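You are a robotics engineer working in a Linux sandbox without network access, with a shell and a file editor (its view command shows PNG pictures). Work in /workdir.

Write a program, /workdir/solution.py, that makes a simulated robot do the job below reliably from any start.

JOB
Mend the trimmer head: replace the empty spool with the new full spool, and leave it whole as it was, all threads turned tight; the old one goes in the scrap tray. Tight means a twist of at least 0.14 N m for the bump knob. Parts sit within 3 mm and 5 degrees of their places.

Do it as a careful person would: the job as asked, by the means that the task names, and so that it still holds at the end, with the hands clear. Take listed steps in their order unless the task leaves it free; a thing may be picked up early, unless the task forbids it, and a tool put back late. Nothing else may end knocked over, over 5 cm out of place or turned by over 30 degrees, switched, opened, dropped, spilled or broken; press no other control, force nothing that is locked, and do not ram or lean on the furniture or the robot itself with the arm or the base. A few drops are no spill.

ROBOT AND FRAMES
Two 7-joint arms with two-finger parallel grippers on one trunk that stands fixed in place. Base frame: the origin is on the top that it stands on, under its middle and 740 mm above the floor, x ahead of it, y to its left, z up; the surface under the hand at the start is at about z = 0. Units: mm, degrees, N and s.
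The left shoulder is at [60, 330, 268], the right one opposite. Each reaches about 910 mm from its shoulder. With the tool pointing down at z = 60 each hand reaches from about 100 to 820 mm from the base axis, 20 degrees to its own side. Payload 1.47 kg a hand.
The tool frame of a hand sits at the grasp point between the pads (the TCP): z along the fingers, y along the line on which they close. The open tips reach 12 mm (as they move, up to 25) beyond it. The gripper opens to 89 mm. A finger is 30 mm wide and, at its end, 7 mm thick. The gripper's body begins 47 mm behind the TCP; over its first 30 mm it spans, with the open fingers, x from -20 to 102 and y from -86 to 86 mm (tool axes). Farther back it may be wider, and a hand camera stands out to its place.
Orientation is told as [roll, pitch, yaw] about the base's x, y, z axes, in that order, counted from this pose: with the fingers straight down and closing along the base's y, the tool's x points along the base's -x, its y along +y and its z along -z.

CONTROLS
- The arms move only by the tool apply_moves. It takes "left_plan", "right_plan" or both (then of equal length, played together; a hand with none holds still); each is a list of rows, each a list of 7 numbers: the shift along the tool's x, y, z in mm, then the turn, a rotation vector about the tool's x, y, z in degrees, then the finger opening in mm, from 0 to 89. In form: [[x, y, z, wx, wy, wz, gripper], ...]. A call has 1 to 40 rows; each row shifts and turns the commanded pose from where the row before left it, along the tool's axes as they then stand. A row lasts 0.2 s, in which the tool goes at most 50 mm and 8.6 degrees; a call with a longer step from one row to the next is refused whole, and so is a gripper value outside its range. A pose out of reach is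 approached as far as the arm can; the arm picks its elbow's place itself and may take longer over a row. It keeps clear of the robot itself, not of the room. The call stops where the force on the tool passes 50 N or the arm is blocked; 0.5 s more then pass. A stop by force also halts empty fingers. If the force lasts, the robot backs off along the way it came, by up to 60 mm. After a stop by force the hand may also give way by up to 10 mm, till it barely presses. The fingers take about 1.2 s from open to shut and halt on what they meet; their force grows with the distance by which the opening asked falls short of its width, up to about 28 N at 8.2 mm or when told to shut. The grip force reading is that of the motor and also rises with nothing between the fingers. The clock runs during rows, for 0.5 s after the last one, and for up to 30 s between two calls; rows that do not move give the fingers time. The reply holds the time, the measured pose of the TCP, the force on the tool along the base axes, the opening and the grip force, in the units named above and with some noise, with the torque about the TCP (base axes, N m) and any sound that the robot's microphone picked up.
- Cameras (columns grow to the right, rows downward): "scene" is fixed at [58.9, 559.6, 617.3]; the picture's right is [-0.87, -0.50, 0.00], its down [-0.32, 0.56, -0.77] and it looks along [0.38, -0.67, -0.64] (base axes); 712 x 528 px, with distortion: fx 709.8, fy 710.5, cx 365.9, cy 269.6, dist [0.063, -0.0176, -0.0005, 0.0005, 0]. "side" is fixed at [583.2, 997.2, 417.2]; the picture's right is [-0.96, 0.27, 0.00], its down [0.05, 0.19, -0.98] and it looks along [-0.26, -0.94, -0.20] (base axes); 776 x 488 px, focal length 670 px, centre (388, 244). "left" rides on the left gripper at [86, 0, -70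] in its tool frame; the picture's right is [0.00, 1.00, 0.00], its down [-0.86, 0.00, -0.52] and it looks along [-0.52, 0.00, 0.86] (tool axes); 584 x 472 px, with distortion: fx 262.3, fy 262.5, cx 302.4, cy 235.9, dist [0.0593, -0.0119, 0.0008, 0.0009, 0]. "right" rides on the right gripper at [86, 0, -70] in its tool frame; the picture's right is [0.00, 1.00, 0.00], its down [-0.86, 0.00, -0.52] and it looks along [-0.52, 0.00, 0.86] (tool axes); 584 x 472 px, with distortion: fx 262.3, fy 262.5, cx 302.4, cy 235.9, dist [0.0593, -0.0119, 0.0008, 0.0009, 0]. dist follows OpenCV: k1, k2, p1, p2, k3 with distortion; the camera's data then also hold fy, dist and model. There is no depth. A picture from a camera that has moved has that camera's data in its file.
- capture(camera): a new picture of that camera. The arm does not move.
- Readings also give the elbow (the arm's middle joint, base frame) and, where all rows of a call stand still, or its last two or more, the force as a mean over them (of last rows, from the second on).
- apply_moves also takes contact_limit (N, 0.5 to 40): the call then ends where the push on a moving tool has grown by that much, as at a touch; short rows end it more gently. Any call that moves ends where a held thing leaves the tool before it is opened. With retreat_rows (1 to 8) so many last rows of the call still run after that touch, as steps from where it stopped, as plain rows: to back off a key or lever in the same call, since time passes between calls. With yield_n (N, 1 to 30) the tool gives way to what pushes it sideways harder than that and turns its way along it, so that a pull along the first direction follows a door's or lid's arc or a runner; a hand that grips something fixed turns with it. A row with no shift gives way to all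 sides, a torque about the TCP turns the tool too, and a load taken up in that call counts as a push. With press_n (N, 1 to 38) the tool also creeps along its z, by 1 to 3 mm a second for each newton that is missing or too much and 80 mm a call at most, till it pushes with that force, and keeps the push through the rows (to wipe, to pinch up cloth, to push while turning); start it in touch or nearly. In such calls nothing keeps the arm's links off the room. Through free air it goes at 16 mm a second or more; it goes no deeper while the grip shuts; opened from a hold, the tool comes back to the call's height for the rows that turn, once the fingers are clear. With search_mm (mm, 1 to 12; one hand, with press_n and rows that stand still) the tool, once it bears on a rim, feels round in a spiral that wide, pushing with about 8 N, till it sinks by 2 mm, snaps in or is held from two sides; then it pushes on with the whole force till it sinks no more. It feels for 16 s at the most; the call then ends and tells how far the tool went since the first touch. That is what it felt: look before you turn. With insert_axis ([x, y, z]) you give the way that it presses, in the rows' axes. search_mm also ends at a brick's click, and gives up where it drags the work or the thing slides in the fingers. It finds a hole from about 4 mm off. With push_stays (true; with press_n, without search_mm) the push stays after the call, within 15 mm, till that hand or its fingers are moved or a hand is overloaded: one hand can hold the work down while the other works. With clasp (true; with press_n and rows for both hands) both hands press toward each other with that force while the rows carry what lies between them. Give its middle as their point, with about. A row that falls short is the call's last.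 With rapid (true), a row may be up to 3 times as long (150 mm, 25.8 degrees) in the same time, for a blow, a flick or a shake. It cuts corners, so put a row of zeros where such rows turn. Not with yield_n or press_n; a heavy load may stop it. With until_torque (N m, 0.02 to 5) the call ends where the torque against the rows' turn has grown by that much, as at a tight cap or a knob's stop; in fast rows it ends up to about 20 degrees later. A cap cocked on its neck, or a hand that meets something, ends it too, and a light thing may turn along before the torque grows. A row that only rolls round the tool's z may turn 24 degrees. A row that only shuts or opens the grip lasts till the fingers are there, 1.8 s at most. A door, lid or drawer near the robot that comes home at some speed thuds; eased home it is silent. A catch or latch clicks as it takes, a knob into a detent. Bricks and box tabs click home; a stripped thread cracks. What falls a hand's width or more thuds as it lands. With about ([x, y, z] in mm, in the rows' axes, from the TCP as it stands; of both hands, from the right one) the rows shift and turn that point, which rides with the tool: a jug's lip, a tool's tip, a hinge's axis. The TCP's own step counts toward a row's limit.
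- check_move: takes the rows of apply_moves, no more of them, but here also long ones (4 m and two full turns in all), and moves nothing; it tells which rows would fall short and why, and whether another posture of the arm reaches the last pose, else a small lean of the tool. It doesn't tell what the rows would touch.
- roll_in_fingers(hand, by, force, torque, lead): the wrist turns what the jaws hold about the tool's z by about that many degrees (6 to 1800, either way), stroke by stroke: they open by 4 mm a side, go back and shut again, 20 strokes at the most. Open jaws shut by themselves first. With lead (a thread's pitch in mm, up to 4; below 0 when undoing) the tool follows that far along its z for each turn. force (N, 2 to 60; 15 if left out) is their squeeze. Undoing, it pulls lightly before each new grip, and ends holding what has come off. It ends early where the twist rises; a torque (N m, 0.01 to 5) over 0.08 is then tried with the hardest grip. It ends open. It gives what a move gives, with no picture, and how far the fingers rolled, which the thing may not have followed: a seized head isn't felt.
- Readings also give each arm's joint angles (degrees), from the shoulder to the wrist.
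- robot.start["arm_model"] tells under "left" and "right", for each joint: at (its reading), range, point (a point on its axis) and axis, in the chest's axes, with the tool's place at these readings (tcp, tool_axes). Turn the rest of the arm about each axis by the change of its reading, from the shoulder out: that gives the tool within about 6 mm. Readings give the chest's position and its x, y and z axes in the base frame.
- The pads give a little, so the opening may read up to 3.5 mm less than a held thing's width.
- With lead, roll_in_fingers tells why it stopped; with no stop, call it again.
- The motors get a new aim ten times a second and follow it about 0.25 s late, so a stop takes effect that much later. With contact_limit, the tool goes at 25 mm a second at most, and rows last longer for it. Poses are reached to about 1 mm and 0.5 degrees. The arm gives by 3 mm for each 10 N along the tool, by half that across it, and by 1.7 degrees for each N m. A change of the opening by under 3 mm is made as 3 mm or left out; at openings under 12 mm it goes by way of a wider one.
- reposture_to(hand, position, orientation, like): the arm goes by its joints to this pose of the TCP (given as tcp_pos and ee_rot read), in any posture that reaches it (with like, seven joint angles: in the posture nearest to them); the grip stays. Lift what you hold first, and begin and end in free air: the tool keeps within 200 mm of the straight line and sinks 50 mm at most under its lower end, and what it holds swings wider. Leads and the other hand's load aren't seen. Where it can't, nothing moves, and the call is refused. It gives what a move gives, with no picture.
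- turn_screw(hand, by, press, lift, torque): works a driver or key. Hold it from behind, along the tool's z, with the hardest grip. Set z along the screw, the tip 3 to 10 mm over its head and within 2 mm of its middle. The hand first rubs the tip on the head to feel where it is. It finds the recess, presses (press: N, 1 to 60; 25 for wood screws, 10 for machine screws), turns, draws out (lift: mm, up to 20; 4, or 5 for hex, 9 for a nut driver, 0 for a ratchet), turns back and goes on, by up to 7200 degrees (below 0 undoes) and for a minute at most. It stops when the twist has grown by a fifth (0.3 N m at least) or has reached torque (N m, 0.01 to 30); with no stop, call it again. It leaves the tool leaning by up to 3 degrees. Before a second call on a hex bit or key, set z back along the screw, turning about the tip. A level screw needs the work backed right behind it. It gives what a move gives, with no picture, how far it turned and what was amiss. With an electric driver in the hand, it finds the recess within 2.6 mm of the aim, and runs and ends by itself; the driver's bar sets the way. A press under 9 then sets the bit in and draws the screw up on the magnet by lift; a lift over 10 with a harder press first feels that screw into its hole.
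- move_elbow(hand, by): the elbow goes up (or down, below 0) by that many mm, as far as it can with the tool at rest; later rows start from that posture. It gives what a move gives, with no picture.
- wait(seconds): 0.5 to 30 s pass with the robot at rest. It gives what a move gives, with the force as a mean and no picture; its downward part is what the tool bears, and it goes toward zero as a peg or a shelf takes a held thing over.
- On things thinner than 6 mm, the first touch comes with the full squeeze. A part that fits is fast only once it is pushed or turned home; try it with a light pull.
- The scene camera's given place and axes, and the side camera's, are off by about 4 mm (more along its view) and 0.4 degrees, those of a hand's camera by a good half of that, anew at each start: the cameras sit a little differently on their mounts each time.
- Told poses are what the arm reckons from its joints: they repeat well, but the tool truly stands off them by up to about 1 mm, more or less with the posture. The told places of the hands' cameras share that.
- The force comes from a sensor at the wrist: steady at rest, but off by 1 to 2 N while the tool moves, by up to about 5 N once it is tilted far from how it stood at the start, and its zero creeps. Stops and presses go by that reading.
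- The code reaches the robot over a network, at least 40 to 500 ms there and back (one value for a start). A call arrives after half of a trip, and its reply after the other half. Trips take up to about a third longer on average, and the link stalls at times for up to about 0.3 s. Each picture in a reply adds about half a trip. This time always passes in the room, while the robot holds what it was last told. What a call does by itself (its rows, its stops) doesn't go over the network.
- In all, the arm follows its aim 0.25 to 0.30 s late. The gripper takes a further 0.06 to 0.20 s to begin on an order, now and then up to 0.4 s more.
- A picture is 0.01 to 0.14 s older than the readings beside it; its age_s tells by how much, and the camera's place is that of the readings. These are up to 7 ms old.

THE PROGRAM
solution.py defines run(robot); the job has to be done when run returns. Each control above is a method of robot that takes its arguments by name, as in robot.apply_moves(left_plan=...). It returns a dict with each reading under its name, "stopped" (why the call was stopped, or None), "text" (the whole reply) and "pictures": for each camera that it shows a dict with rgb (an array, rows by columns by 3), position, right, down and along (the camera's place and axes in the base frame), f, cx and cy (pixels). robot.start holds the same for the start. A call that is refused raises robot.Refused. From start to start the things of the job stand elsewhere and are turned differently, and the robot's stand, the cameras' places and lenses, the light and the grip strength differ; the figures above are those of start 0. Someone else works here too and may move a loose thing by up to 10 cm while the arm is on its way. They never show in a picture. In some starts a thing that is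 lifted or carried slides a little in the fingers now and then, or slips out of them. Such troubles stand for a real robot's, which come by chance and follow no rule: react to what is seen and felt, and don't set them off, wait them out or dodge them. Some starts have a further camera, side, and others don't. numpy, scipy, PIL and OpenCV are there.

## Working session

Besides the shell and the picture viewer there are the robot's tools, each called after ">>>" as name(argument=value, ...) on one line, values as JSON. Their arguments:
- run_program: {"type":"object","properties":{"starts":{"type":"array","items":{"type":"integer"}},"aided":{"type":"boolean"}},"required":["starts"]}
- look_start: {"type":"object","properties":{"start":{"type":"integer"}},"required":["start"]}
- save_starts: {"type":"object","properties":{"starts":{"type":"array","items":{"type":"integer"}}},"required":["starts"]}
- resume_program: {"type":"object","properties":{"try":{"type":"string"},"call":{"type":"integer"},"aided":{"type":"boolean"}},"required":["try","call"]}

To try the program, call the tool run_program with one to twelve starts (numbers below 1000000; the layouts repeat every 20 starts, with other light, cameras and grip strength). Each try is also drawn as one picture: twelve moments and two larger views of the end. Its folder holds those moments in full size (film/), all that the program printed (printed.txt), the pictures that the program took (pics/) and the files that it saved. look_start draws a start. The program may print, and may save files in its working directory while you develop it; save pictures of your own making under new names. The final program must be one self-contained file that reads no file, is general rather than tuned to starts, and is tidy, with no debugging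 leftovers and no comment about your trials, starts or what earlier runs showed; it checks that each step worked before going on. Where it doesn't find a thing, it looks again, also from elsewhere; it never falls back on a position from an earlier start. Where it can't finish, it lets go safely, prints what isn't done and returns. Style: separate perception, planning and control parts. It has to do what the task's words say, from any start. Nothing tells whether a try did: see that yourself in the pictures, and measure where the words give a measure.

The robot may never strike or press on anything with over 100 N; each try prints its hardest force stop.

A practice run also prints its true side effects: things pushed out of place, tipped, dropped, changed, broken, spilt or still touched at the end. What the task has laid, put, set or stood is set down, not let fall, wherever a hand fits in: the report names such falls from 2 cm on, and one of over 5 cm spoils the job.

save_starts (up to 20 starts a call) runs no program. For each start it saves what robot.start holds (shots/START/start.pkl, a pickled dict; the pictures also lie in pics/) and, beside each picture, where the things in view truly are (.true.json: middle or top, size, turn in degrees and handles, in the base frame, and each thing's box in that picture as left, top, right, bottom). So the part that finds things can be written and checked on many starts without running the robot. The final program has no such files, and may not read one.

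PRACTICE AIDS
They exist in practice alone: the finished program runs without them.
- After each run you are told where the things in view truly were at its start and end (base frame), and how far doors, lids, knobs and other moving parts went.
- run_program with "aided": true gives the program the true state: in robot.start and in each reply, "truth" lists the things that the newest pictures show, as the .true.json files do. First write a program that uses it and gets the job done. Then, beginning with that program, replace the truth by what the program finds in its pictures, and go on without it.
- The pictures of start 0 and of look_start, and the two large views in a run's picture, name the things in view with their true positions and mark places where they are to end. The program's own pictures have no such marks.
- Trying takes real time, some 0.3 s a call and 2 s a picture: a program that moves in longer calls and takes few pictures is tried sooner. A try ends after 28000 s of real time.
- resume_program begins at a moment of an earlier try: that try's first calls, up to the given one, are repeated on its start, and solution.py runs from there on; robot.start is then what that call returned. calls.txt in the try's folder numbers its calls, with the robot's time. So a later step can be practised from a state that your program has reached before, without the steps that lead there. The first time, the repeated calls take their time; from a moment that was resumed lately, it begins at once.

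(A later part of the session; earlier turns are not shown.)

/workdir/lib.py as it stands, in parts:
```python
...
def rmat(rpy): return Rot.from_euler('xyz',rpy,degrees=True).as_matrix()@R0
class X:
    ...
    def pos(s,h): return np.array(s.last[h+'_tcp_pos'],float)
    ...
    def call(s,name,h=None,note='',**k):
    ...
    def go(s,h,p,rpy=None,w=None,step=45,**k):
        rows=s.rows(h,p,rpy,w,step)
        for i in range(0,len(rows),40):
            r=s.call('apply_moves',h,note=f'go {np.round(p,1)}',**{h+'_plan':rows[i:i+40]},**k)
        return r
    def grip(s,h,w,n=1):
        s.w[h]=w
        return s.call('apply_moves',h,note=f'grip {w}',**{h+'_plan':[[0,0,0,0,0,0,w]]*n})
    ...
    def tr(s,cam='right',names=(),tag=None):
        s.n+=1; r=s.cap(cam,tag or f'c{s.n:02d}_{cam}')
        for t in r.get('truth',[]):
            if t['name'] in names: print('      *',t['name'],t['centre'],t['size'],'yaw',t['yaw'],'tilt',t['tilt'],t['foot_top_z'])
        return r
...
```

```bash
cd /workdir; R=$(ls -d runs/* | tail -1); echo $R; cut -c1-330 $R/printed.txt | grep -v "14[36]\. *\]" | head -24
```

```text
runs/011_start0
=== offset (1.5, 0)
go [ 309.5 -100.   125. ] t=260.2 [309.1, -99.8, 136.3] [-0.4, 0.1, -59.7] F [-0.5, -0.2, 0.0] T [0.02, 0.0, -0.01] w 50.0 g 27.8 stopped in row 6 (right hand): the force on the tool changed by as much as was asked; the 
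      * bump knob [310.0, -100.0, 119.0] [50.0, 50.0, 23.0] yaw -89.0 tilt 0 [108.0, 131.0]
apply_moves t=265.9 [307.6, -100.2, 132.2] [-0.1, -0.3, -60.1] F [0.3, -0.5, 0.7] T [0.03, 0.03, -0.01] w 50.0 g 27.2 stopped in row 3 (right hand): it sank and bears again, or is held from two sides; the com
    TXT ['the right tool went since the first touch: [-1.3, -0.6, -3.7]']
stopped in row 3 (right hand): it sank and bears again, or is held from two sides; the commanded pose is now the measured one
      * bump knob [308.0, -100.0, 115.0] [50.0, 50.0, 23.0] yaw -90.0 tilt 0 [104.0, 127.0]
=== offset (0, 2)
go [308. -98. 125.] t=269.6 [308.7, -97.7, 137.6] [-0.1, -0.2, -60.1] F [0.2, -0.4, 1.0] T [0.04, 0.01, 0.0] w 50.0 g 28.3 stopped in row 5 (right hand): the force on the tool changed by as much as was asked; the 
      * bump knob [309.0, -97.0, 121.0] [50.0, 50.0, 23.0] yaw -90.0 tilt 0 [109.0, 132.0]
apply_moves t=274.0 [307.7, -100.5, 132.4] [0.1, 0.3, -60.0] F [0.6, 0.6, 0.4] T [0.02, 0.01, 0.01] w 50.0 g 27.5 stopped in row 3 (right hand): it sank and bears again, or is held from two sides; the com
    TXT ['the right tool went since the first touch: [-1.2, -3.0, -5.1]']
stopped in row 3 (right hand): it sank and bears again, or is held from two sides; the commanded pose is now the measured one
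      * bump knob [308.0, -100.0, 115.0] [50.0, 50.0, 23.0] yaw -90.0 tilt 0 [104.0, 127.0]
=== offset (-2.5, 0)
go [ 305.5 -100.   125. ] t=278.1 [306.0, -99.9, 136.9] [0.1, 0.2, -60.0] F [0.9, -0.8, 0.7] T [0.01, -0.02, -0.01] w 50.0 g 27.5 stopped in row 6 (right hand): the force on the tool changed by as much as was asked; the 
      * bump knob [306.0, -99.0, 120.0] [50.0, 50.0, 23.0] yaw -90.0 tilt 0 [108.0, 131.0]
apply_moves t=283.4 [307.6, -100.4, 132.5] [0.2, 0.1, -60.2] F [0.8, -0.3, 1.0] T [0.05, 0.02, -0.01] w 50.0 g 27.9 stopped in row 3 (right hand): it sank and bears again, or is held from two sides; the com
    TXT ['the right tool went since the first touch: [1.0, -0.4, -3.4]']
stopped in row 3 (right hand): it sank and bears again, or is held from two sides; the commanded pose is now the measured one
      * bump knob [308.0, -100.0, 115.0] [50.0, 50.0, 23.0] yaw -89.0 tilt 0 [104.0, 127.0]
=== offset (2.5, 2.5)
go [310.5 -97.5 125. ] t=287.3 [310.3, -97.3, 138.1] [0.2, 0.1, -60.2] F [-0.2, -0.1, 0.7] T [-0.02, 0.01, 0.0] w 50.0 g 27.9 stopped in row 5 (right hand): the force on the tool changed by as much as was asked; the 
      * bump knob [311.0, -97.0, 121.0] [50.0, 50.0, 23.0] yaw -89.0 tilt 0 [109.0, 132.0]
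```

```bash
cd /workdir; cat > dev.py <<'E'
import json,numpy as np,cv2,glob
from PIL import Image
def load(path):
    d=json.load(open(path[:-4]+'.json')); d['rgb']=np.array(Image.open(path).convert('RGB')); return d
class Cam:
    def __init__(s,d):
        s.rgb=d['rgb']; s.p=np.array(d['position'],float)
        A=np.array([d['right'],d['down'],d['along']],float); u,_,v=np.linalg.svd(A); s.A=u@v
        s.f=np.array([d['f'],d.get('fy',d['f'])]); s.c=np.array([d['cx'],d['cy']]); s.k=np.array(d.get('dist',np.zeros(5)),float)
    def proj(s,P):
        q=(np.asarray(P,float)-s.p)@s.A.T; x=q[...,0]/q[...,2]; y=q[...,1]/q[...,2]
        r=x*x+y*y; k1,k2,p1,p2,k3=s.k; g=1+r*(k1+r*(k2+r*k3))
        return np.stack([x*g+2*p1*x*y+p2*(r+2*x*x),y*g+p1*(r+2*y*y)+2*p2*x*y],-1)*s.f+s.c
def ring(c,r,z,n=90):
    a=np.linspace(0,2*np.pi,n,endpoint=False); return np.stack([c[0]+r*np.cos(a),c[1]+r*np.sin(a),np.full(n,z)],-1)
def overlay(path,c,rings,W=600,out=None,pad=12):
    cam=Cam(load(path)); pts=[cam.proj(ring(c,r,z,48)) for r,z in rings]; al=np.vstack(pts)
    m=(al.max(0)+al.min(0))/2; h=(al.max(0)-al.min(0)).max()/2+pad; k=W/(2*h)
    M=np.array([[k,0,-k*(m[0]-h)],[0,k,-k*(m[1]-h)]])
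    im=cv2.warpAffine(cam.rgb,M,(W,W),flags=cv2.INTER_CUBIC); im=(255*(im/255.)**0.75).astype(np.uint8)
    for p in pts:
        for u in p@M[:,:2].T+M[:,2]: cv2.circle(im,(int(round(u[0])),int(round(u[1]))),1,(0,255,255),-1)
    return im
def sheet(ims,cols,out):
    while len(ims)%cols: ims.append(np.zeros_like(ims[0]))
    Image.fromarray(np.vstack([np.hstack(ims[i:i+cols]) for i in range(0,len(ims),cols)])).save(out)
E
cat > /tmp/g.py <<'E'
import sys; sys.path.insert(0,'/workdir')
from dev import *
H=(308,-100); P6='runs/006_start0/pics/'; P7='runs/007_start0/pics/'
cover=[(50,76),(26.5,76),(26.5,94),(22,94)]
spool=lambda z:[(39,z+28),(39,z),(21,z+28),(21,z+51),(8,z+51)]
ims=[overlay(P6+'131_right.png',H,cover+[(4,109)]),
 overlay(P6+'128_side.png',H,cover+[(50,40),(4,109)]),
 overlay('runs/002_start0/pics/008_right.png',H,[(50,76),(25,96),(24,112),(10,119)]),
 overlay(P7+'200_right.png',(361,102),spool(0)),
 overlay(P7+'171_right.png',H,spool(44)+[(50,72),(46,72)]),
 overlay(P7+'194_right.png',H,[(50,72),(46,72),(7,95),(4,109),(50,40)]+[(92,5)]),
]
sheet(ims,3,'v/a.png')
E
python3 /tmp/g.py
```

```text
(no output)
```

View /workdir/v/a.png

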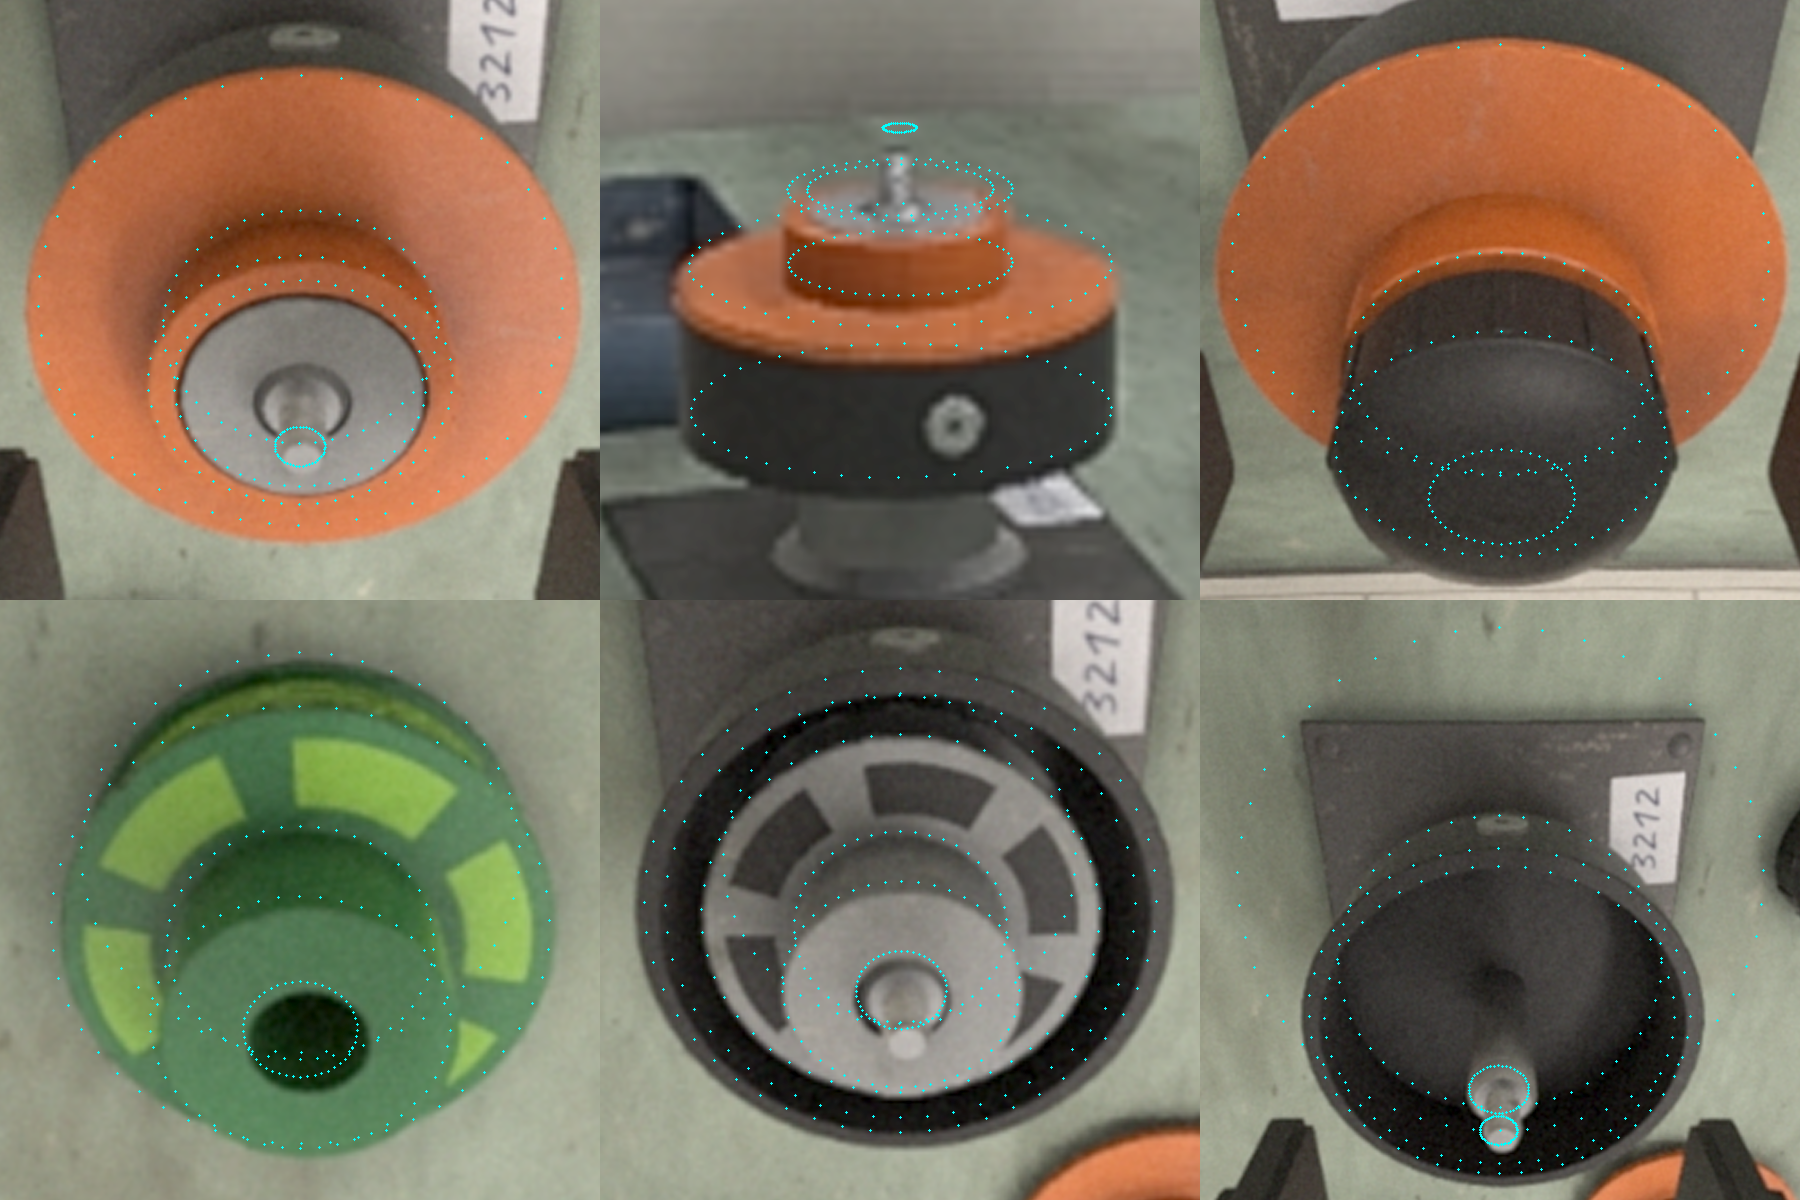

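```bash
cd /workdir; cat > solution.py <<'E'
import sys; sys.path.insert(0,'/workdir')
import numpy as np,time
from lib import X,rmat
from scipy.spatial.transform import Rotation as Rot
def run(robot):
    x=X(robot)
    x.go('left',[200,520,420],[0,0,0]); x.tr('scene'); x.tr('side'); x.tr('left')
    x.go('right',[280,-100,300],[0,0,90])
    x.go('right',[280,-100,300],[0,0,180]); x.tr('right')
    seen=set(); t0=time.time()
    for yaw in (90,135,180,225,270,315):
        print('yaw',yaw)
        for px in (40,90,140,190,260,400):
            line=''
            for py in (-250,-180,-110,-40,30,100,170,240,300):
                R=x.R('right'); d=np.array([px,py,200])-x.pos('right')
                rows=[[0,0,0,0,0,180-yaw,89],[*map(float,rmat([0,0,yaw]).T@d),0,0,0,89],[0,0,150,0,0,0,89]]
                r=robot.check_move(right_plan=rows)
                key=''.join(c for c in r['text'] if not c.isdigit())[:90]
                if key not in seen:
                    seen.add(key); print('   >>',(px,py),{k:str(v)[:420] for k,v in r.items() if k in('text','stopped')},list(r))
                line+=' .' if 'short' not in r['text'] or 'no row' in r['text'] else ' X'
            print(f'{px:4d}',line)
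    print(time.time()-t0)
E
```

```text
(no output)
```

>>> run_program(starts=[12])

```text
start 12: the program ran to its end; ended at 43 s after 331 calls; force stops 0; side effects: none; picture: runs/012_start12/film.png
truly, at the start (base frame, mm): full spool middle [86.0, 112.0, 26.0], turned 140.0 degrees; spool cover middle [258.0, -100.0, 81.0], turned -90.0 degrees; bump knob middle [258.0, -100.0, 108.0], turned -90.0 degrees; scrap top [318.0, -300.0, 4.0], turned -90.0 degrees; trimmer head leaflet middle [531.0, -178.0, 133.0], turned -87.0 degrees; scrap tray middle [318.0, -300.0, 16.0], turned -90.0 degrees; air filter pod middle [354.0, 285.0, 28.0], turned -90.0 degrees
truly, at the end (base frame, mm): full spool middle [86.0, 112.0, 26.0], turned 140.0 degrees; spool cover middle [258.0, -100.0, 81.0], turned -90.0 degrees; bump knob middle [258.0, -100.0, 108.0], turned -90.0 degrees; scrap top [318.0, -300.0, 4.0], turned -90.0 degrees; trimmer head leaflet middle [531.0, -178.0, 133.0], turned -87.0 degrees; scrap tray middle [318.0, -300.0, 16.0], turned -90.0 degrees; small spark plug middle [270.0, 371.0, 39.0], turned -90.0 degrees; cap nut middle [222.0, 379.0, 20.0], turned -90.0 degrees; cap nut middle [222.0, 343.0, 20.0], turned -90.0 degrees; plug cap middle [270.0, 327.0, 30.0], turned -90.0 degrees; reed block middle [354.0, 367.0, 28.0], turned -90.0 degrees; cylinder barrel middle [393.0, 625.0, 27.0], turned 180.0 degrees
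. . X
 400  . . . . . . . . .
yaw 135
   >> (40, 240) {'stopped': 'None', 'text': 'right hand would fall short: row 2, 3 (row 2: joint 7 at its end (1 is at the shoulder); short by 117.0 mm and 0.0 degrees; no clear posture reaches the last pose from here)'} ['stopped', 'text', 'right hand would fall short', 'pictures']
  40  . . . . . X X X X
   >> (90, 170) {'stopped': 'None', 'text': 'right hand would fall short: row 2 (row 2: joint 7 at its end (1 is at the shoulder); short by 17.0 mm and 0.0 degrees; another posture of the arm reaches the last pose)'} ['stopped', 'text', 'right hand would fall short', 'pictures']
  90  . . . . . . X X X
 140  . . . . . . . X X
 190  . . . . . . . . X
 260  . . . . . . . . X
 400  . . . . . . . . .
yaw 180
  40  . . . . X X X X X
  90  . . . . X X X X X
 140  . . . . . X X X X
 190  . . . . . X X X X
 260  . . . . . X X X X
   >> (400, 30) {'stopped': 'None', 'text': 'right hand would fall short: row 3 (row 3: joint 2, 7 at its end (1 is at the shoulder); short by 130.0 mm and 1.0 degrees; another posture of the arm reaches the last pose)'} ['stopped', 'text', 'right hand would fall short', 'pictures']
   >> (400, 100) {'stopped': 'None', 'text': 'right hand would fall short: row 2, 3 (row 2: joint 2, 7 at its end (1 is at the shoulder); short by 62.0 mm and 0.0 degrees; another posture of the arm reaches the last pose)'} ['stopped', 'text', 'right hand would fall short', 'pictures']
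 400  . . . . X X X X X
yaw 225
   >> (40, 30) {'stopped': 'None', 'text': "right hand would fall short: row 2, 3 (row 2: the arm would meet the robot's body; short by 315.0 mm and 0.0 degrees; another posture of the arm reaches the last pose)"} ['stopped', 'text', 'right hand would fall short', 'pictures']
  40  X X X X X X X X X
  90  X X X X X X X X X
 140  X X X X X X X X X
 190  X X X X X X X X X
 260  X X X X X X X X X
 400  X X X X X X X X X
yaw 270
   >> (40, -250) {'stopped': 'None', 'text': "right hand would fall short: row 1, 2, 3 (row 1: the arm would meet the robot's body; short by 0.0 mm and 7.0 degrees; another posture of the arm reaches the last pose)"} ['stopped', 'text', 'right hand would fall short', 'pictures']
  40  X X X X X X X X X
  90  X X X X X X X X X
 140  X X X X X X X X X
 190  X X X X X X X X X
 260  X X X X X X X X X
 400  X X X X X X X X X
yaw 315
  40  X X X X X X X X X
  90  X X X X X X X X X
 140  X X X X X X X X X
 190  X X X X X X X X X
 260  X X X X X X X X X
 400  X X X X X X X X X
263.9806342124939
```

```bash
cd /workdir; R=$(ls -d runs/* | tail -1); echo $R; cut -c1-600 $R/printed.txt | head -30
```

```text
runs/012_start12
go [200 520 420] t=3.4 [199.0, 519.3, 419.8] [-0.2, -0.2, 0.0] F [0.1, 0.0, 0.0] T [0.0, 0.02, 0.0] w 88.9 g 0.1 
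go [ 280 -100  300] t=6.0 [342.4, -263.5, 355.1] [-0.3, 0.1, 15.3] F [0.0, -0.2, 0.5] T [0.03, 0.02, 0.0] w 88.9 g 0.0 stopped in row 4 (right hand): the arm was blocked (forearm on something outside); the com
    TXT ['the right forearm leant on something, up to 74 N', 'hardest press of base, trunk or arm so far: 53 N', 'stops so far: 1']
go [ 280 -100  300] t=7.7 [342.7, -260.8, 354.2] [-0.7, 0.0, 20.6] F [0.1, 0.0, 0.3] T [-0.01, 0.03, 0.0] w 88.9 g 0.0 stopped in row 3 (right hand): the arm was blocked (forearm on something outside); the com
    TXT ['the right forearm leant on something, up to 97 N', 'hardest press of base, trunk or arm so far: 96 N', 'stops so far: 2']
yaw 90
   >> (40, -250) {'stopped': 'None', 'text': 'every row is in reach'} ['stopped', 'text', 'every row is in reach', 'pictures']
   >> (40, 100) {'stopped': 'None', 'text': 'right hand would fall short: row 2 (row 2: the arm is stretched; short by 14.0 mm and 0.0 degrees; another posture of the arm reaches the last pose)'} ['stopped', 'text', 'right hand would fall short', 'pictures']
   >> (40, 170) {'stopped': 'None', 'text': 'right hand would fall short: row 2, 3 (row 2: the arm is stretched; short by 63.0 mm and 0.0 degrees; no clear posture reaches the last pose from here; it does with the tool turned by [11.0, -28.0, 0.0] degrees about the base axes)'} ['stopped', 'text', 'right hand would fall short', 'pictures']
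  40  . . . . . X X X X
  90  . . . . . . X X X
 140  . . . . . . . X X
 190  . . . . . . . . X
 260  . . . . . . . . X
 400  . . . . . . . . .
yaw 135
   >> (40, 240) {'stopped': 'None', 'text': 'right hand would fall short: row 2, 3 (row 2: joint 7 at its end (1 is at the shoulder); short by 117.0 mm and 0.0 degrees; no clear posture reaches the last pose from here)'} ['stopped', 'text', 'right hand would fall short', 'pictures']
  40  . . . . . X X X X
   >> (90, 170) {'stopped': 'None', 'text': 'right hand would fall short: row 2 (row 2: joint 7 at its end (1 is at the shoulder); short by 17.0 mm and 0.0 degrees; another posture of the arm reaches the last pose)'} ['stopped', 'text', 'right hand would fall short', 'pictures']
  90  . . . . . . X X X
 140  . . . . . . . X X
 190  . . . . . . . . X
 260  . . . . . . . . X
 400  . . . . . . . . .
yaw 180
  40  . . . . X X X X X
  90  . . . . X X X X X
 140  . . . . . X X X X
 190  . . . . . X X X X
 260  . . . . . X X X X
```

View /workdir/runs/012_start12/film.png

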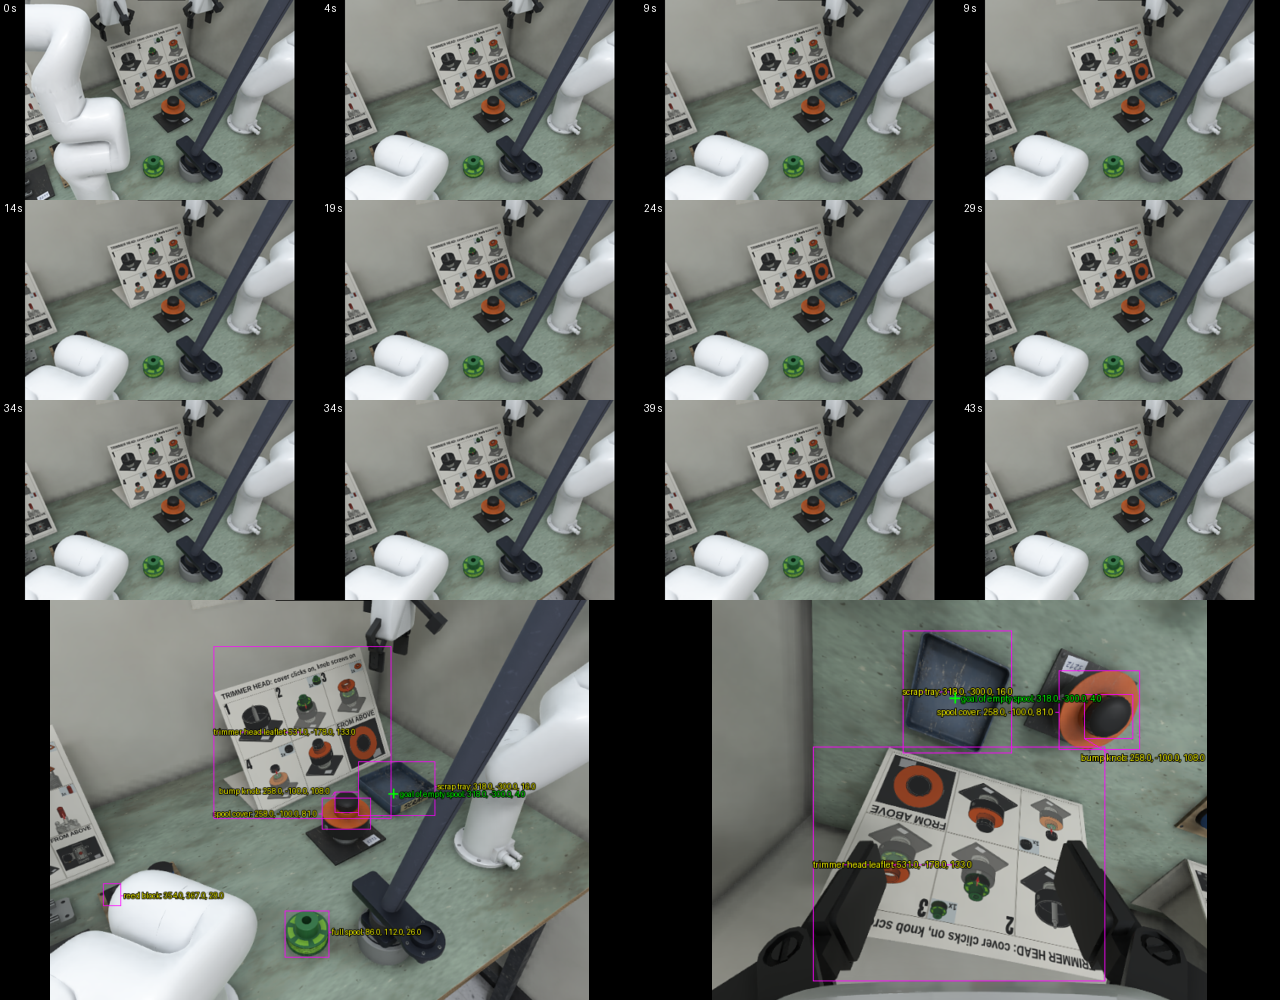

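```bash
cd /workdir; cat > /tmp/a.py <<'E'
import pickle
for s in range(20):
    d=pickle.load(open(f'shots/{s}/start.pkl','rb'))
    print(s,d['right_tcp_pos'],d['right_joint angles'],d['right_elbow'],'|',d['left_joint angles'],d['left_elbow'])
E
python3 /tmp/a.py; P=runs/012_start12; ls $P/film $P/pics | tr '\n' ' '
```

```text
0 [429.5, -326.6, 301.2] [-53.1, -30.9, 42.5, 125.0, 20.7, 79.6, 161.1] [18.1, -215.1, 538.9] | [22.1, 6.6, 16.1, 82.6, -1.9, 91.1, -141.9] [132.2, 285.0, 553.0]
1 [397.7, -237.6, 324.7] [20.0, -25.2, -3.7, 125.3, -1.7, 79.8, -163.1] [-12.1, -360.0, 554.9] | [40.1, -16.3, 6.5, 104.5, 1.8, 91.7, -133.7] [32.0, 346.1, 564.1]
2 [363.9, -501.9, 374.2] [-59.2, -26.7, 22.0, 116.2, 9.7, 88.7, 140.4] [32.0, -244.0, 552.0] | [33.4, 12.6, 9.5, 80.4, -2.1, 87.2, -137.2] [151.1, 260.0, 542.9]
3 [409.3, -215.4, 306.1] [27.9, -21.9, -8.2, 125.5, -3.1, 76.2, -158.9] [9.1, -365.0, 559.0] | [50.7, -19.4, -13.4, 118.3, -4.5, 80.7, -141.3] [38.0, 376.0, 560.8]
4 [381.0, -262.7, 309.5] [17.3, -29.7, -4.2, 131.2, -2.1, 78.5, -166.1] [-34.1, -363.1, 547.9] | [46.7, -13.3, -7.8, 118.1, -1.9, 75.2, -140.4] [53.1, 347.1, 564.9]
5 [465.8, -429.5, 310.0] [-64.9, -17.6, 44.4, 115.8, 12.6, 77.2, 155.3] [71.0, -267.1, 559.0] | [32.6, 8.7, 7.7, 93.3, -1.2, 78.1, -139.5] [137.0, 273.0, 550.2]
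6 [362.8, -287.5, 391.7] [-54.4, -45.3, 36.0, 117.1, 25.1, 101.0, 157.7] [-18.9, -167.0, 504.0] | [47.6, -14.4, -9.0, 105.9, -2.2, 88.1, -141.0] [51.0, 352.2, 564.8]
7 [477.6, -458.9, 342.2] [-61.3, -10.9, 39.7, 107.0, 7.0, 81.5, 156.9] [81.9, -300.0, 563.1] | [33.4, 10.9, 8.1, 81.5, -1.5, 87.6, -138.6] [145.0, 265.1, 546.0]
8 [371.7, -275.6, 336.0] [-46.7, -44.1, 37.4, 126.6, 25.1, 90.9, 162.4] [-36.0, -180.9, 507.0] | [46.3, -11.9, -6.8, 117.7, -1.5, 74.1, -139.9] [58.1, 341.0, 565.1]
9 [393.3, -244.0, 345.8] [20.6, -26.0, -4.7, 122.4, -2.1, 83.6, -163.4] [-15.1, -362.8, 554.0] | [31.2, 4.1, 5.5, 93.0, -0.4, 82.9, -143.3] [120.0, 288.2, 557.0]
10 [330.2, -210.3, 382.3] [17.9, -34.1, 3.9, 122.1, 2.2, 91.9, -158.8] [-56.2, -363.9, 540.1] | [41.8, -17.2, 4.6, 105.9, 1.4, 91.2, -133.8] [29.9, 351.0, 562.9]
11 [314.0, -233.9, 390.2] [36.2, -38.9, -9.4, 123.2, -5.9, 95.3, -151.7] [-51.0, -421.9, 528.9] | [39.6, -14.9, 7.6, 103.2, 1.9, 91.5, -133.0] [36.1, 341.0, 565.0]
12 [354.9, -295.9, 366.4] [32.3, -36.7, -17.1, 124.8, -10.0, 90.6, -161.9] [-46.0, -414.9, 533.0] | [26.4, 5.0, 11.0, 89.4, -1.0, 85.5, -142.6] [124.1, 287.1, 555.0]
13 [323.8, -424.4, 373.9] [-53.3, -41.1, 20.7, 125.0, 13.5, 94.2, 143.5] [-17.9, -194.0, 521.1] | [38.8, 0.1, 6.6, 90.4, 0.0, 89.6, -134.6] [97.0, 292.0, 561.0]
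14 [393.6, -243.7, 295.8] [19.3, -26.3, -3.9, 130.9, -1.8, 75.4, -163.7] [-16.9, -361.0, 554.1] | [33.4, -10.8, 5.6, 116.5, 1.1, 74.2, -141.4] [54.0, 328.0, 566.2]
15 [365.1, -418.7, 337.9] [-51.6, -35.8, 25.1, 127.2, 14.4, 85.9, 148.2] [-4.9, -212.0, 533.9] | [22.4, 6.0, 15.5, 84.9, -1.6, 89.4, -142.2] [129.1, 286.2, 553.9]
16 [355.7, -295.5, 386.1] [-51.6, -45.5, 33.7, 119.5, 23.6, 99.8, 157.7] [-28.0, -172.0, 505.1] | [36.8, -11.2, 2.2, 115.4, 0.4, 75.8, -141.1] [54.1, 330.9, 565.9]
17 [428.0, -358.2, 338.9] [-59.5, -31.1, 41.6, 118.9, 20.1, 85.6, 156.1] [30.1, -211.0, 539.2] | [47.9, -14.8, -9.8, 103.9, -2.5, 90.7, -141.6] [49.9, 354.1, 564.9]
18 [362.4, -287.2, 326.4] [-50.0, -47.8, 37.6, 129.6, 26.9, 91.5, 158.0] [-37.1, -165.1, 496.0] | [35.9, -11.5, 2.8, 117.8, 0.6, 73.7, -141.5] [51.8, 332.0, 566.0]
19 [440.4, -330.6, 303.6] [-55.0, -28.7, 44.1, 122.9, 19.9, 79.2, 161.6] [28.0, -221.1, 543.1] | [39.4, -14.3, 8.1, 102.7, 2.0, 91.4, -132.7] [37.8, 338.0, 565.2]
runs/012_start12/film: 00_0s.png 01_4s.png 02_9s.png 03_9s.png 04_14s.png 05_19s.png 06_24s.png 07_29s.png 08_34s.png 09_34s.png 10_39s.png 11_43s.png  runs/012_start12/pics: 000_left.json 000_left.png 000_right.json 000_right.png 000_scene.json 000_scene.png 000_side.json 000_side.png 002_scene.json 002_scene.png 003_side.json 003_side.png 004_left.json 004_left.png 007_right.json 007_right.png 
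```

```bash
cd /workdir; cat > kin.py <<'E'
import numpy as np,pickle
from scipy.spatial.transform import Rotation as Rot
from lib import rmat
class Kin:
    def __init__(s,st,h):
        m=st['arm_model'][h]; s.q0=np.array(m['at']); c=np.array(st['chest position'])
        s.P=np.array(m['point'])+c; s.A=np.array(m['axis']); s.A/=np.linalg.norm(s.A,axis=1)[:,None]; s.t=np.array(m['tcp'])+c; s.R=np.array(m['tool_axes']).T
        s.rng=np.array(m['range'])
    def fk(s,q):
        R=np.eye(3); t=np.zeros(3); P=[];A=[]
        for i in range(7):
            P.append(R@s.P[i]+t); A.append(R@s.A[i])
            Ri=Rot.from_rotvec(s.A[i]*(q[i]-s.q0[i]),degrees=True).as_matrix()
            t=t+R@(s.P[i]-Ri@s.P[i]); R=R@Ri
        return R@s.t+t,R@s.R,np.array(P),np.array(A)
    def track(s,q,p,R):
        q=np.array(q,float)
        for it in range(8):
            t,Rc,P,A=s.fk(q); J=np.vstack([np.cross(A,t-P).T/1000,A.T])
            e=np.r_[(p-t)/1000,Rot.from_matrix(R@Rc.T).as_rotvec()]
            q+=np.degrees(np.linalg.pinv(J)@e)
        return q
E
cat > /tmp/k.py <<'E'
import sys; sys.path.insert(0,'/workdir')
from kin import *
from dev import *
np.set_printoptions(precision=1,suppress=True)
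st=pickle.load(open('shots/0/start.pkl','rb')); K=Kin(st,'right')
q=[-28.2,-44.0,69.4,148.9,48.9,60.9,154.6]
q=[-30.0,-46.7,70.5,148.6,51.0,62.9,163.1]
for yaw in range(20,301,5):
    q=K.track(q,np.array([308,-100,121]),rmat([0,0,yaw]))
    if yaw in(20,65,125,185,215,300): print(yaw,q,K.fk(q)[2][3])
print('real 215: [2.6, -20.6, 41.1, 151.9, 18.9, 45.6, -7.2]')
# are fixed cameras visible / where is the wall
ims=[]
for s in (0,2,12,14):
    d=load(f'shots/{s}/pics/000_right.png'); c=Cam(d)
    X,Y=np.meshgrid(np.arange(800,200,-2.),np.arange(0,-800,-2.),indexing='ij')
    uv=c.proj(np.stack([X,Y,0*X],-1)).astype(np.float32)
    im=cv2.remap(c.rgb,uv[...,0],uv[...,1],cv2.INTER_LINEAR)
    for y in range(0,400,25): cv2.line(im,(y,290),(y,299),(255,0,0)); cv2.putText(im,str(-2*y),(y-8,285),0,.3,(255,255,0)) if y%50==0 else 0
    ims.append(im)
sheet(ims,4,'v/a.png')
E
python3 /tmp/k.py
```

```text
20 [-30.  -47.   70.9 148.5  50.9  62.9 163.7] [ -90.4 -185.7  480.6]
65 [-24.5 -38.1  67.  149.6  43.1  56.2 124.6] [ -69.7 -217.7  511.3]
125 [-14.6 -28.4  58.2 150.9  32.   49.7  73.3] [ -39.8 -258.   539.1]
185 [ -3.4 -22.5  47.2 151.7  22.8  46.4  20.3] [ -16.4 -286.8  552.5]
215 [  1.9 -20.6  41.8 151.9  19.2  45.4  -6.9] [  -7.6 -297.3  556.2]
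300 [ 15.8 -17.6  27.6 152.3  11.6  44.  -86.1] [  11.  -318.7  561.5]
real 215: [2.6, -20.6, 41.1, 151.9, 18.9, 45.6, -7.2]
```

View /workdir/v/a.png

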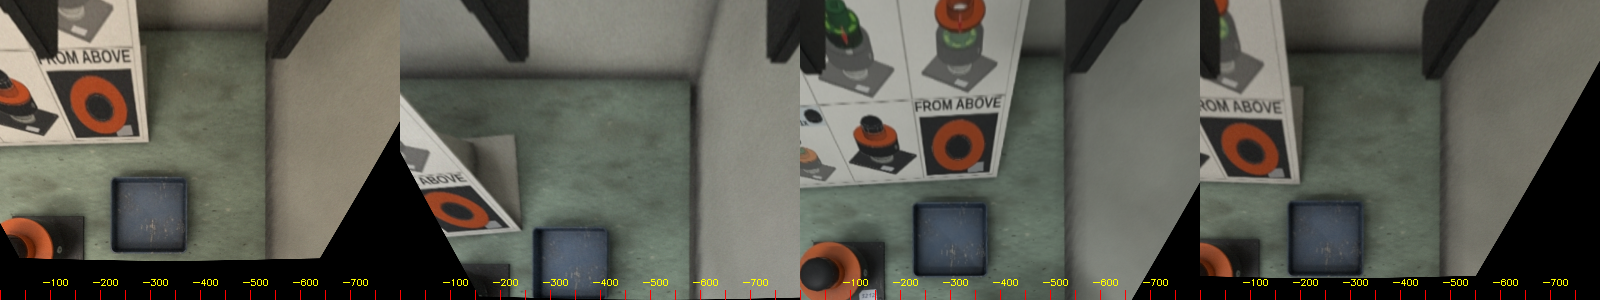

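```bash
cd /workdir; cat > /tmp/k.py <<'E'
import sys; sys.path.insert(0,'/workdir')
from kin import *
np.set_printoptions(precision=0,suppress=True,linewidth=200)
st=pickle.load(open('shots/12/start.pkl','rb')); K=Kin(st,'right')
def path(K,q,p0,y0,p1,y1,n=8):
    for a in np.linspace(0,1,n+1)[1:]:
        q=K.track(q,np.array(p0)*(1-a)+np.array(p1)*a,rmat([0,0,y0*(1-a)+y1*a]))
    return q
q=path(K,K.q0,st['right_tcp_pos'],0,[342.4,-263.5,355.1],15.3); print('contact',q,K.fk(q)[2][3])
HP=[290,-180,380]
for seed in ([-10,-30,35,125,15,90,20],[0,-30,25,125,15,90,20],[-20,-30,45,125,15,90,20]):
  qh=K.track(seed,np.array(HP),rmat([0,0,180])); qh=K.track(qh,np.array(HP),rmat([0,0,180])); print('home',qh,K.fk(qh)[2][3])
  for p in [(208,-150,100),(208,-50,100),(308,-50,100),(368,-250,60),(268,-350,60),(86,112,57),(200,250,57),(400,150,57),(150,-100,27),(200,-230,27),(200,-100,380),(200,50,380)]:
    s=''
    for yaw in (70,200,330):
        q=path(K,qh,HP,180,p,yaw); s+=f'| {q} {K.fk(q)[2][3][:2]}'
    if seed[0]==-10 or p[1] in(-150,112,-350): print(p,s)
KL=Kin(st,'left')
for seed in ([30,-10,0,110,0,80,0],):
  for HP in ([330,430,380],[300,470,380]):
    qh=KL.track(seed,np.array(HP),rmat([0,0,180]));qh=KL.track(qh,np.array(HP),rmat([0,0,180])); print('L',qh,KL.fk(qh)[2][3])
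E
python3 /tmp/k.py
```

```text
contact [  37.  -38.  -16.  128.  -10.   89. -171.] [ -44. -427.  529.]
home [ -8. -44.  24. 124.  17.  97.  12.] [-104. -286.  512.]
(208, -150, 100) | [-12. -81.  66. 167.  65.  87. 111.] [-211. -225.]| [ 13. -49.  45. 170.  40.  56.   1.] [-142. -338.]| [  42.  -39.   11.  173.    9.   46. -106.] [ -54. -421.]
(208, -50, 100) | [-17. -74.  75. 151.  69.  83. 121.] [-190. -200.]| [  2. -34.  63. 155.  41.  49.  12.] [ -84. -289.]| [ 37. -19.  27. 158.  13.  40. -98.] [   5. -341.]
(308, -50, 100) | [-38. -53.  82. 142.  60.  66. 115.] [ -90. -149.]| [-13. -12.  63. 146.  17.  40.  16.] [  34. -276.]| [  25.   -6.   23.  147.    4.   39. -104.] [  65. -304.]
(368, -250, 60) | [-53. -26.  74. 157.  42.  39.  94.] [  32. -208.]| [-13. -10.  30. 159.  10.  30. -13.] [  58. -303.]| [  21.   -9.   -7.  159.   -2.   30. -134.] [  66. -335.]
(268, -350, 60) | [-38. -46.  49. 177.  47.  48.  74.] [ -63. -182.]| [-10. -37.   8. 180.   8.  37. -30.] [ -73. -298.]| [  14.  -40.  -30.  179.  -30.   41. -137.] [ -83. -393.]
(86, 112, 57) | [-16. -80.  88. 127.  81.  85. 147.] [-203. -200.]| [-21. -41. 106. 130.  53.  51.  29.] [-110. -211.]| [ 23.  27.  64. 132. -38.  42. -36.] [ 184. -227.]
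(200, 250, 57) | [-54. -68. 106.  91.  68.  75. 151.] [-64. -77.]| [-68. -46. 136.  94.  37.  56.  34.] [  7. -97.]| [ 36.  51.  53.  93. -46.  60. -47.] [ 235. -152.]
(400, 150, 57) | [-79. -55. 119.  95.  53.  63. 134.] [ 58. -72.]| [ 14.  48.  51.  96. -43.  58.  61.] [ 283. -232.]| [ 20.  43.  42.  97. -35.  54. -74.] [ 263. -218.]
(150, -100, 27) | [  1. -82.  88. 166.  86.  83. 125.] [-231. -285.]| [ 11. -34.  74. 169.  60.  38.   8.] [ -99. -309.]| [ 46. -17.  30. 173.  22.  23. -96.] [  13. -340.]
(200, -230, 27) | [ -4. -72.  78. 182.  79.  72. 104.] [-211. -260.]| [ 19. -42.  39. 186.  45.  38.  -8.] [-109. -354.]| [  36.  -40.   -1.  189.   -1.   31. -114.] [ -60. -417.]
(200, -100, 380) | [-35. -72.  35. 120.  40. 121. 111.] [-139. -153.]| [  3. -50.  30. 124.  23. 101.   8.] [-137. -314.]| [  41.  -40.   11.  125.    7.   94. -100.] [ -58. -421.]
(200, 50, 380) | [-37. -62.  53. 101.  51. 116. 133.] [-109. -150.]| [ -6. -31.  55. 105.  25.  94.  27.] [ -59. -274.]| [ 32. -16.  31. 106.   8.  88. -88.] [  13. -327.]
home [  0. -42.  20. 124.  13.  95.  16.] [ -98. -313.  520.]
(208, -150, 100) | [ -7. -72.  64. 167.  61.  78. 114.] [-204. -250.]| [ 20. -46.  38. 171.  33.  53.   6.] [-120. -360.]| [  48.  -39.    3.  173.    3.   46. -101.] [ -38. -435.]
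(268, -350, 60) | [-31. -42.  39. 178.  38.  44.  80.] [ -66. -215.]| [ -5. -37.  -0. 180.  -0.  37. -25.] [ -75. -318.]| [  20.  -42.  -38.  178.  -37.   43. -132.] [ -85. -416.]
(86, 112, 57) | [-16. -69.  92. 128.  75.  76. 149.] [-190. -204.]| [-30. -26. 117. 132.  37.  41.  40.] [ -48. -214.]| [ 36.  19.  50. 133. -24.  37. -46.] [ 138. -224.]
home [-15. -46.  27. 124.  19.  98.   8.] [-107. -262.  505.]
(208, -150, 100) | [-15. -89.  68. 166.  68.  94. 108.] [-210. -207.]| [  8. -54.  51. 170.  46.  61.  -3.] [-160. -318.]| [  37.  -40.   16.  173.   14.   47. -110.] [ -68. -409.]
(268, -350, 60) | [-44. -51.  56. 176.  54.  54.  69.] [ -60. -151.]| [-15. -38.  15. 180.  15.  38. -35.] [ -72. -281.]| [  10.  -39.  -24.  179.  -23.   39. -141.] [ -81. -375.]
(86, 112, 57) | [-16. -88.  85. 127.  85.  92. 146.] [-206. -197.]| [-18. -52. 100. 129.  63.  60.  24.] [-148. -209.]| [ 46.  16.  40. 134. -17.  36. -51.] [ 117. -223.]
L [ 14. -39. -21. 123. -13.  94.  -4.] [-80. 384. 525.]
L [ 12. -44. -25. 124. -17.  97.  -9.] [-100.  387.  513.]
```

```bash
cd /workdir; grep -n "23[0-4]\.[0-9] s" runs/008_start0/calls.txt; cat > solution.py <<'E'
import sys; sys.path.insert(0,'/workdir')
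import numpy as np
from lib import X
def run(robot):
    x=X(robot)
    H=np.array([308,-100,0.]); Y=[0,0,90]
    x.grip('right',70); x.tr('right',['spool cover'])
    x.go('right',H+[0,0,103],Y)
    x.go('right',H+[0,0,85],Y,step=2,contact_limit=2); x.tr('right',['spool cover'])
    for f in (4,8,12,16,20,25):
        r=x.call('apply_moves','right',note=f'press {f}',right_plan=[[0,0,0,0,0,0,70]]*10,press_n=f)
    x.tr('right',['spool cover'])
    x.go('right',H+[0,0,110],Y);x.go('right',H+[0,0,100],Y)
    x.go('right',H+[0,0,85],Y,step=2,contact_limit=2); x.tr('right',['spool cover'])
    r=x.call('apply_moves','right',note=f'press 4',right_plan=[[0,0,0,0,0,0,70]]*10,press_n=4)
    # tip extension against the disc at other openings
    for w in (56,89,):
        x.go('right',H+[0,0,110],Y);x.grip('right',w)
        x.go('right',H+[0,0,80],Y,step=2,contact_limit=2)
    P=np.array([200,60,0.])
    x.go('right',H+[0,0,170],Y); x.go('right',P+[0,0,170],Y)
    for w in (89,70,50,42,0):
        x.go('right',P+[0,0,35],Y);x.grip('right',w)
        x.go('right',P+[0,0,5],Y,step=2,contact_limit=2)
E
```

```text
190:190 232.4 s apply_moves
191:191 232.5 s capture
192:192 233.8 s apply_moves
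```

>>> resume_program(try="008_start0", call=191, aided=true)

```text
start 0: the program ran to its end; ended at 296 s after 40 calls; force stops 0; side effects: none; picture: runs/013_start0/film.png
truly, at the start (base frame, mm): full spool middle [361.0, 102.0, 26.0], turned -158.0 degrees; spool cover middle [308.0, -100.0, 81.0], turned -90.0 degrees; bump knob middle [308.0, -100.0, 108.0], turned -90.0 degrees; scrap top [368.0, -300.0, 4.0], turned -90.0 degrees; scrap tray middle [368.0, -300.0, 16.0], turned -90.0 degrees; trimmer head leaflet middle [604.0, -84.0, 133.0], turned -88.0 degrees; air filter pod middle [404.0, 285.0, 28.0], turned -90.0 degrees
truly, at the end (base frame, mm): full spool middle [309.0, -100.0, 70.0], turned -159.0 degrees; spool cover middle [308.0, -100.0, 81.0], turned -90.0 degrees; bump knob middle [191.0, -130.0, 12.0], turned 60.0 degrees; empty spool middle [369.0, -300.0, 30.0], turned -91.0 degrees; cap nut middle [272.0, 271.0, 20.0], turned -90.0 degrees; carburetor middle [322.0, 279.0, 32.0], turned -90.0 degrees; cap nut middle [272.0, 307.0, 20.0], turned -90.0 degrees; cap nut middle [272.0, 343.0, 20.0], turned -90.0 degrees; plug cap middle [320.0, 327.0, 30.0], turned -90.0 degrees; air filter pod middle [404.0, 285.0, 28.0], turned -90.0 degrees; cap nut middle [272.0, 379.0, 20.0], turned -90.0 degrees; small spark plug middle [320.0, 371.0, 39.0], turned -90.0 degrees; reed block middle [404.0, 367.0, 28.0], turned -90.0 degrees; scrap tray middle [368.0, -300.0, 16.0], turned -90.0 degrees; trimmer head leaflet middle [604.0, -84.0, 133.0], turned -88.0 degrees
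n the tool changed by as much as was asked; the
go [ 308. -100.  170.] t=270.7 [306.9, -100.7, 169.9] [-0.6, 0.0, 90.0] F [-0.3, -0.2, 0.6] T [0.03, -0.04, -0.01] w 88.8 g 0.0 
go [200.  60. 170.] t=272.3 [199.9, 60.2, 170.6] [0.1, 0.2, 90.0] F [0.1, -0.3, 0.2] T [0.04, 0.01, -0.01] w 88.8 g 0.0 
go [200.  60.  35.] t=273.8 [199.1, 60.1, 34.5] [0.5, 0.0, 90.0] F [0.1, 0.0, 0.7] T [0.02, 0.02, -0.02] w 88.8 g 0.1 
grip 89 t=274.6 [199.3, 60.0, 34.7] [0.3, -0.1, 90.0] F [0.1, -0.1, 0.6] T [0.01, 0.02, -0.01] w 88.8 g 0.0 
go [200.  60.   5.] t=277.8 [200.8, 60.2, 12.0] [0.2, -0.1, 90.0] F [0.2, 0.2, 0.7] T [-0.01, 0.01, 0.0] w 88.8 g 0.0 stopped in row 13 (right hand): the force on the tool changed by as much as was asked; the
go [200.  60.  35.] t=278.6 [199.7, 59.8, 34.4] [0.0, 0.3, 90.0] F [0.0, -0.1, -0.1] T [0.01, 0.0, -0.01] w 88.8 g 0.0 
grip 70 t=279.9 [199.8, 60.1, 34.5] [0.0, 0.3, 90.0] F [-0.1, 0.1, 0.1] T [-0.01, -0.01, -0.02] w 70.0 g 0.1 
go [200.  60.   5.] t=282.5 [199.4, 60.5, 18.2] [0.0, 0.3, 90.0] F [0.4, -0.9, 1.2] T [0.08, 0.07, 0.01] w 70.0 g 0.0 stopped in row 10 (right hand): the force on the tool changed by as much as was asked; the
go [200.  60.  35.] t=283.3 [200.0, 59.6, 35.2] [-0.2, -0.5, 90.0] F [-0.2, 0.1, 0.4] T [-0.02, -0.04, -0.03] w 70.0 g 0.0 
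grip 50 t=284.6 [199.6, 59.6, 35.5] [-0.2, -0.4, 90.0] F [-0.1, 0.0, 0.2] T [-0.01, -0.02, -0.01] w 50.0 g 0.0 
go [200.  60.   5.] t=286.9 [200.8, 59.3, 22.5] [-0.1, -0.4, 90.0] F [-0.1, 0.0, 1.1] T [-0.03, 0.0, 0.01] w 50.0 g 0.4 stopped in row 9 (right hand): the force on the tool changed by as much as was asked; the 
go [200.  60.  35.] t=287.7 [199.0, 60.2, 35.0] [0.0, 0.3, 90.0] F [0.1, 0.1, 0.2] T [-0.02, 0.01, -0.02] w 50.0 g 0.0 
grip 42 t=289.0 [199.1, 60.4, 35.0] [0.0, 0.3, 90.0] F [0.0, 0.1, 0.0] T [-0.01, 0.0, -0.01] w 42.0 g 0.2 
go [200.  60.   5.] t=291.2 [199.9, 60.2, 23.6] [0.0, 0.3, 90.0] F [-0.1, -0.3, 0.5] T [0.02, 0.0, -0.01] w 42.0 g 0.1 stopped in row 8 (right hand): the force on the tool changed by as much as was asked; the 
go [200.  60.  35.] t=292.0 [199.8, 59.6, 35.2] [0.3, -0.2, 90.0] F [0.0, -0.2, 0.5] T [0.02, 0.0, -0.02] w 42.0 g 0.1 
grip 0 t=293.6 [199.9, 60.0, 35.0] [0.1, -0.3, 90.0] F [-0.1, -0.2, 0.4] T [0.03, -0.01, -0.02] w 0.0 g 22.5 
go [200.  60.   5.] t=295.8 [200.0, 59.9, 24.2] [0.1, -0.3, 89.9] F [-0.1, -0.5, 0.7] T [0.03, 0.01, -0.01] w 0.0 g 22.8 stopped in row 8 (right hand): the force on the tool changed by as much as was asked; the
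```

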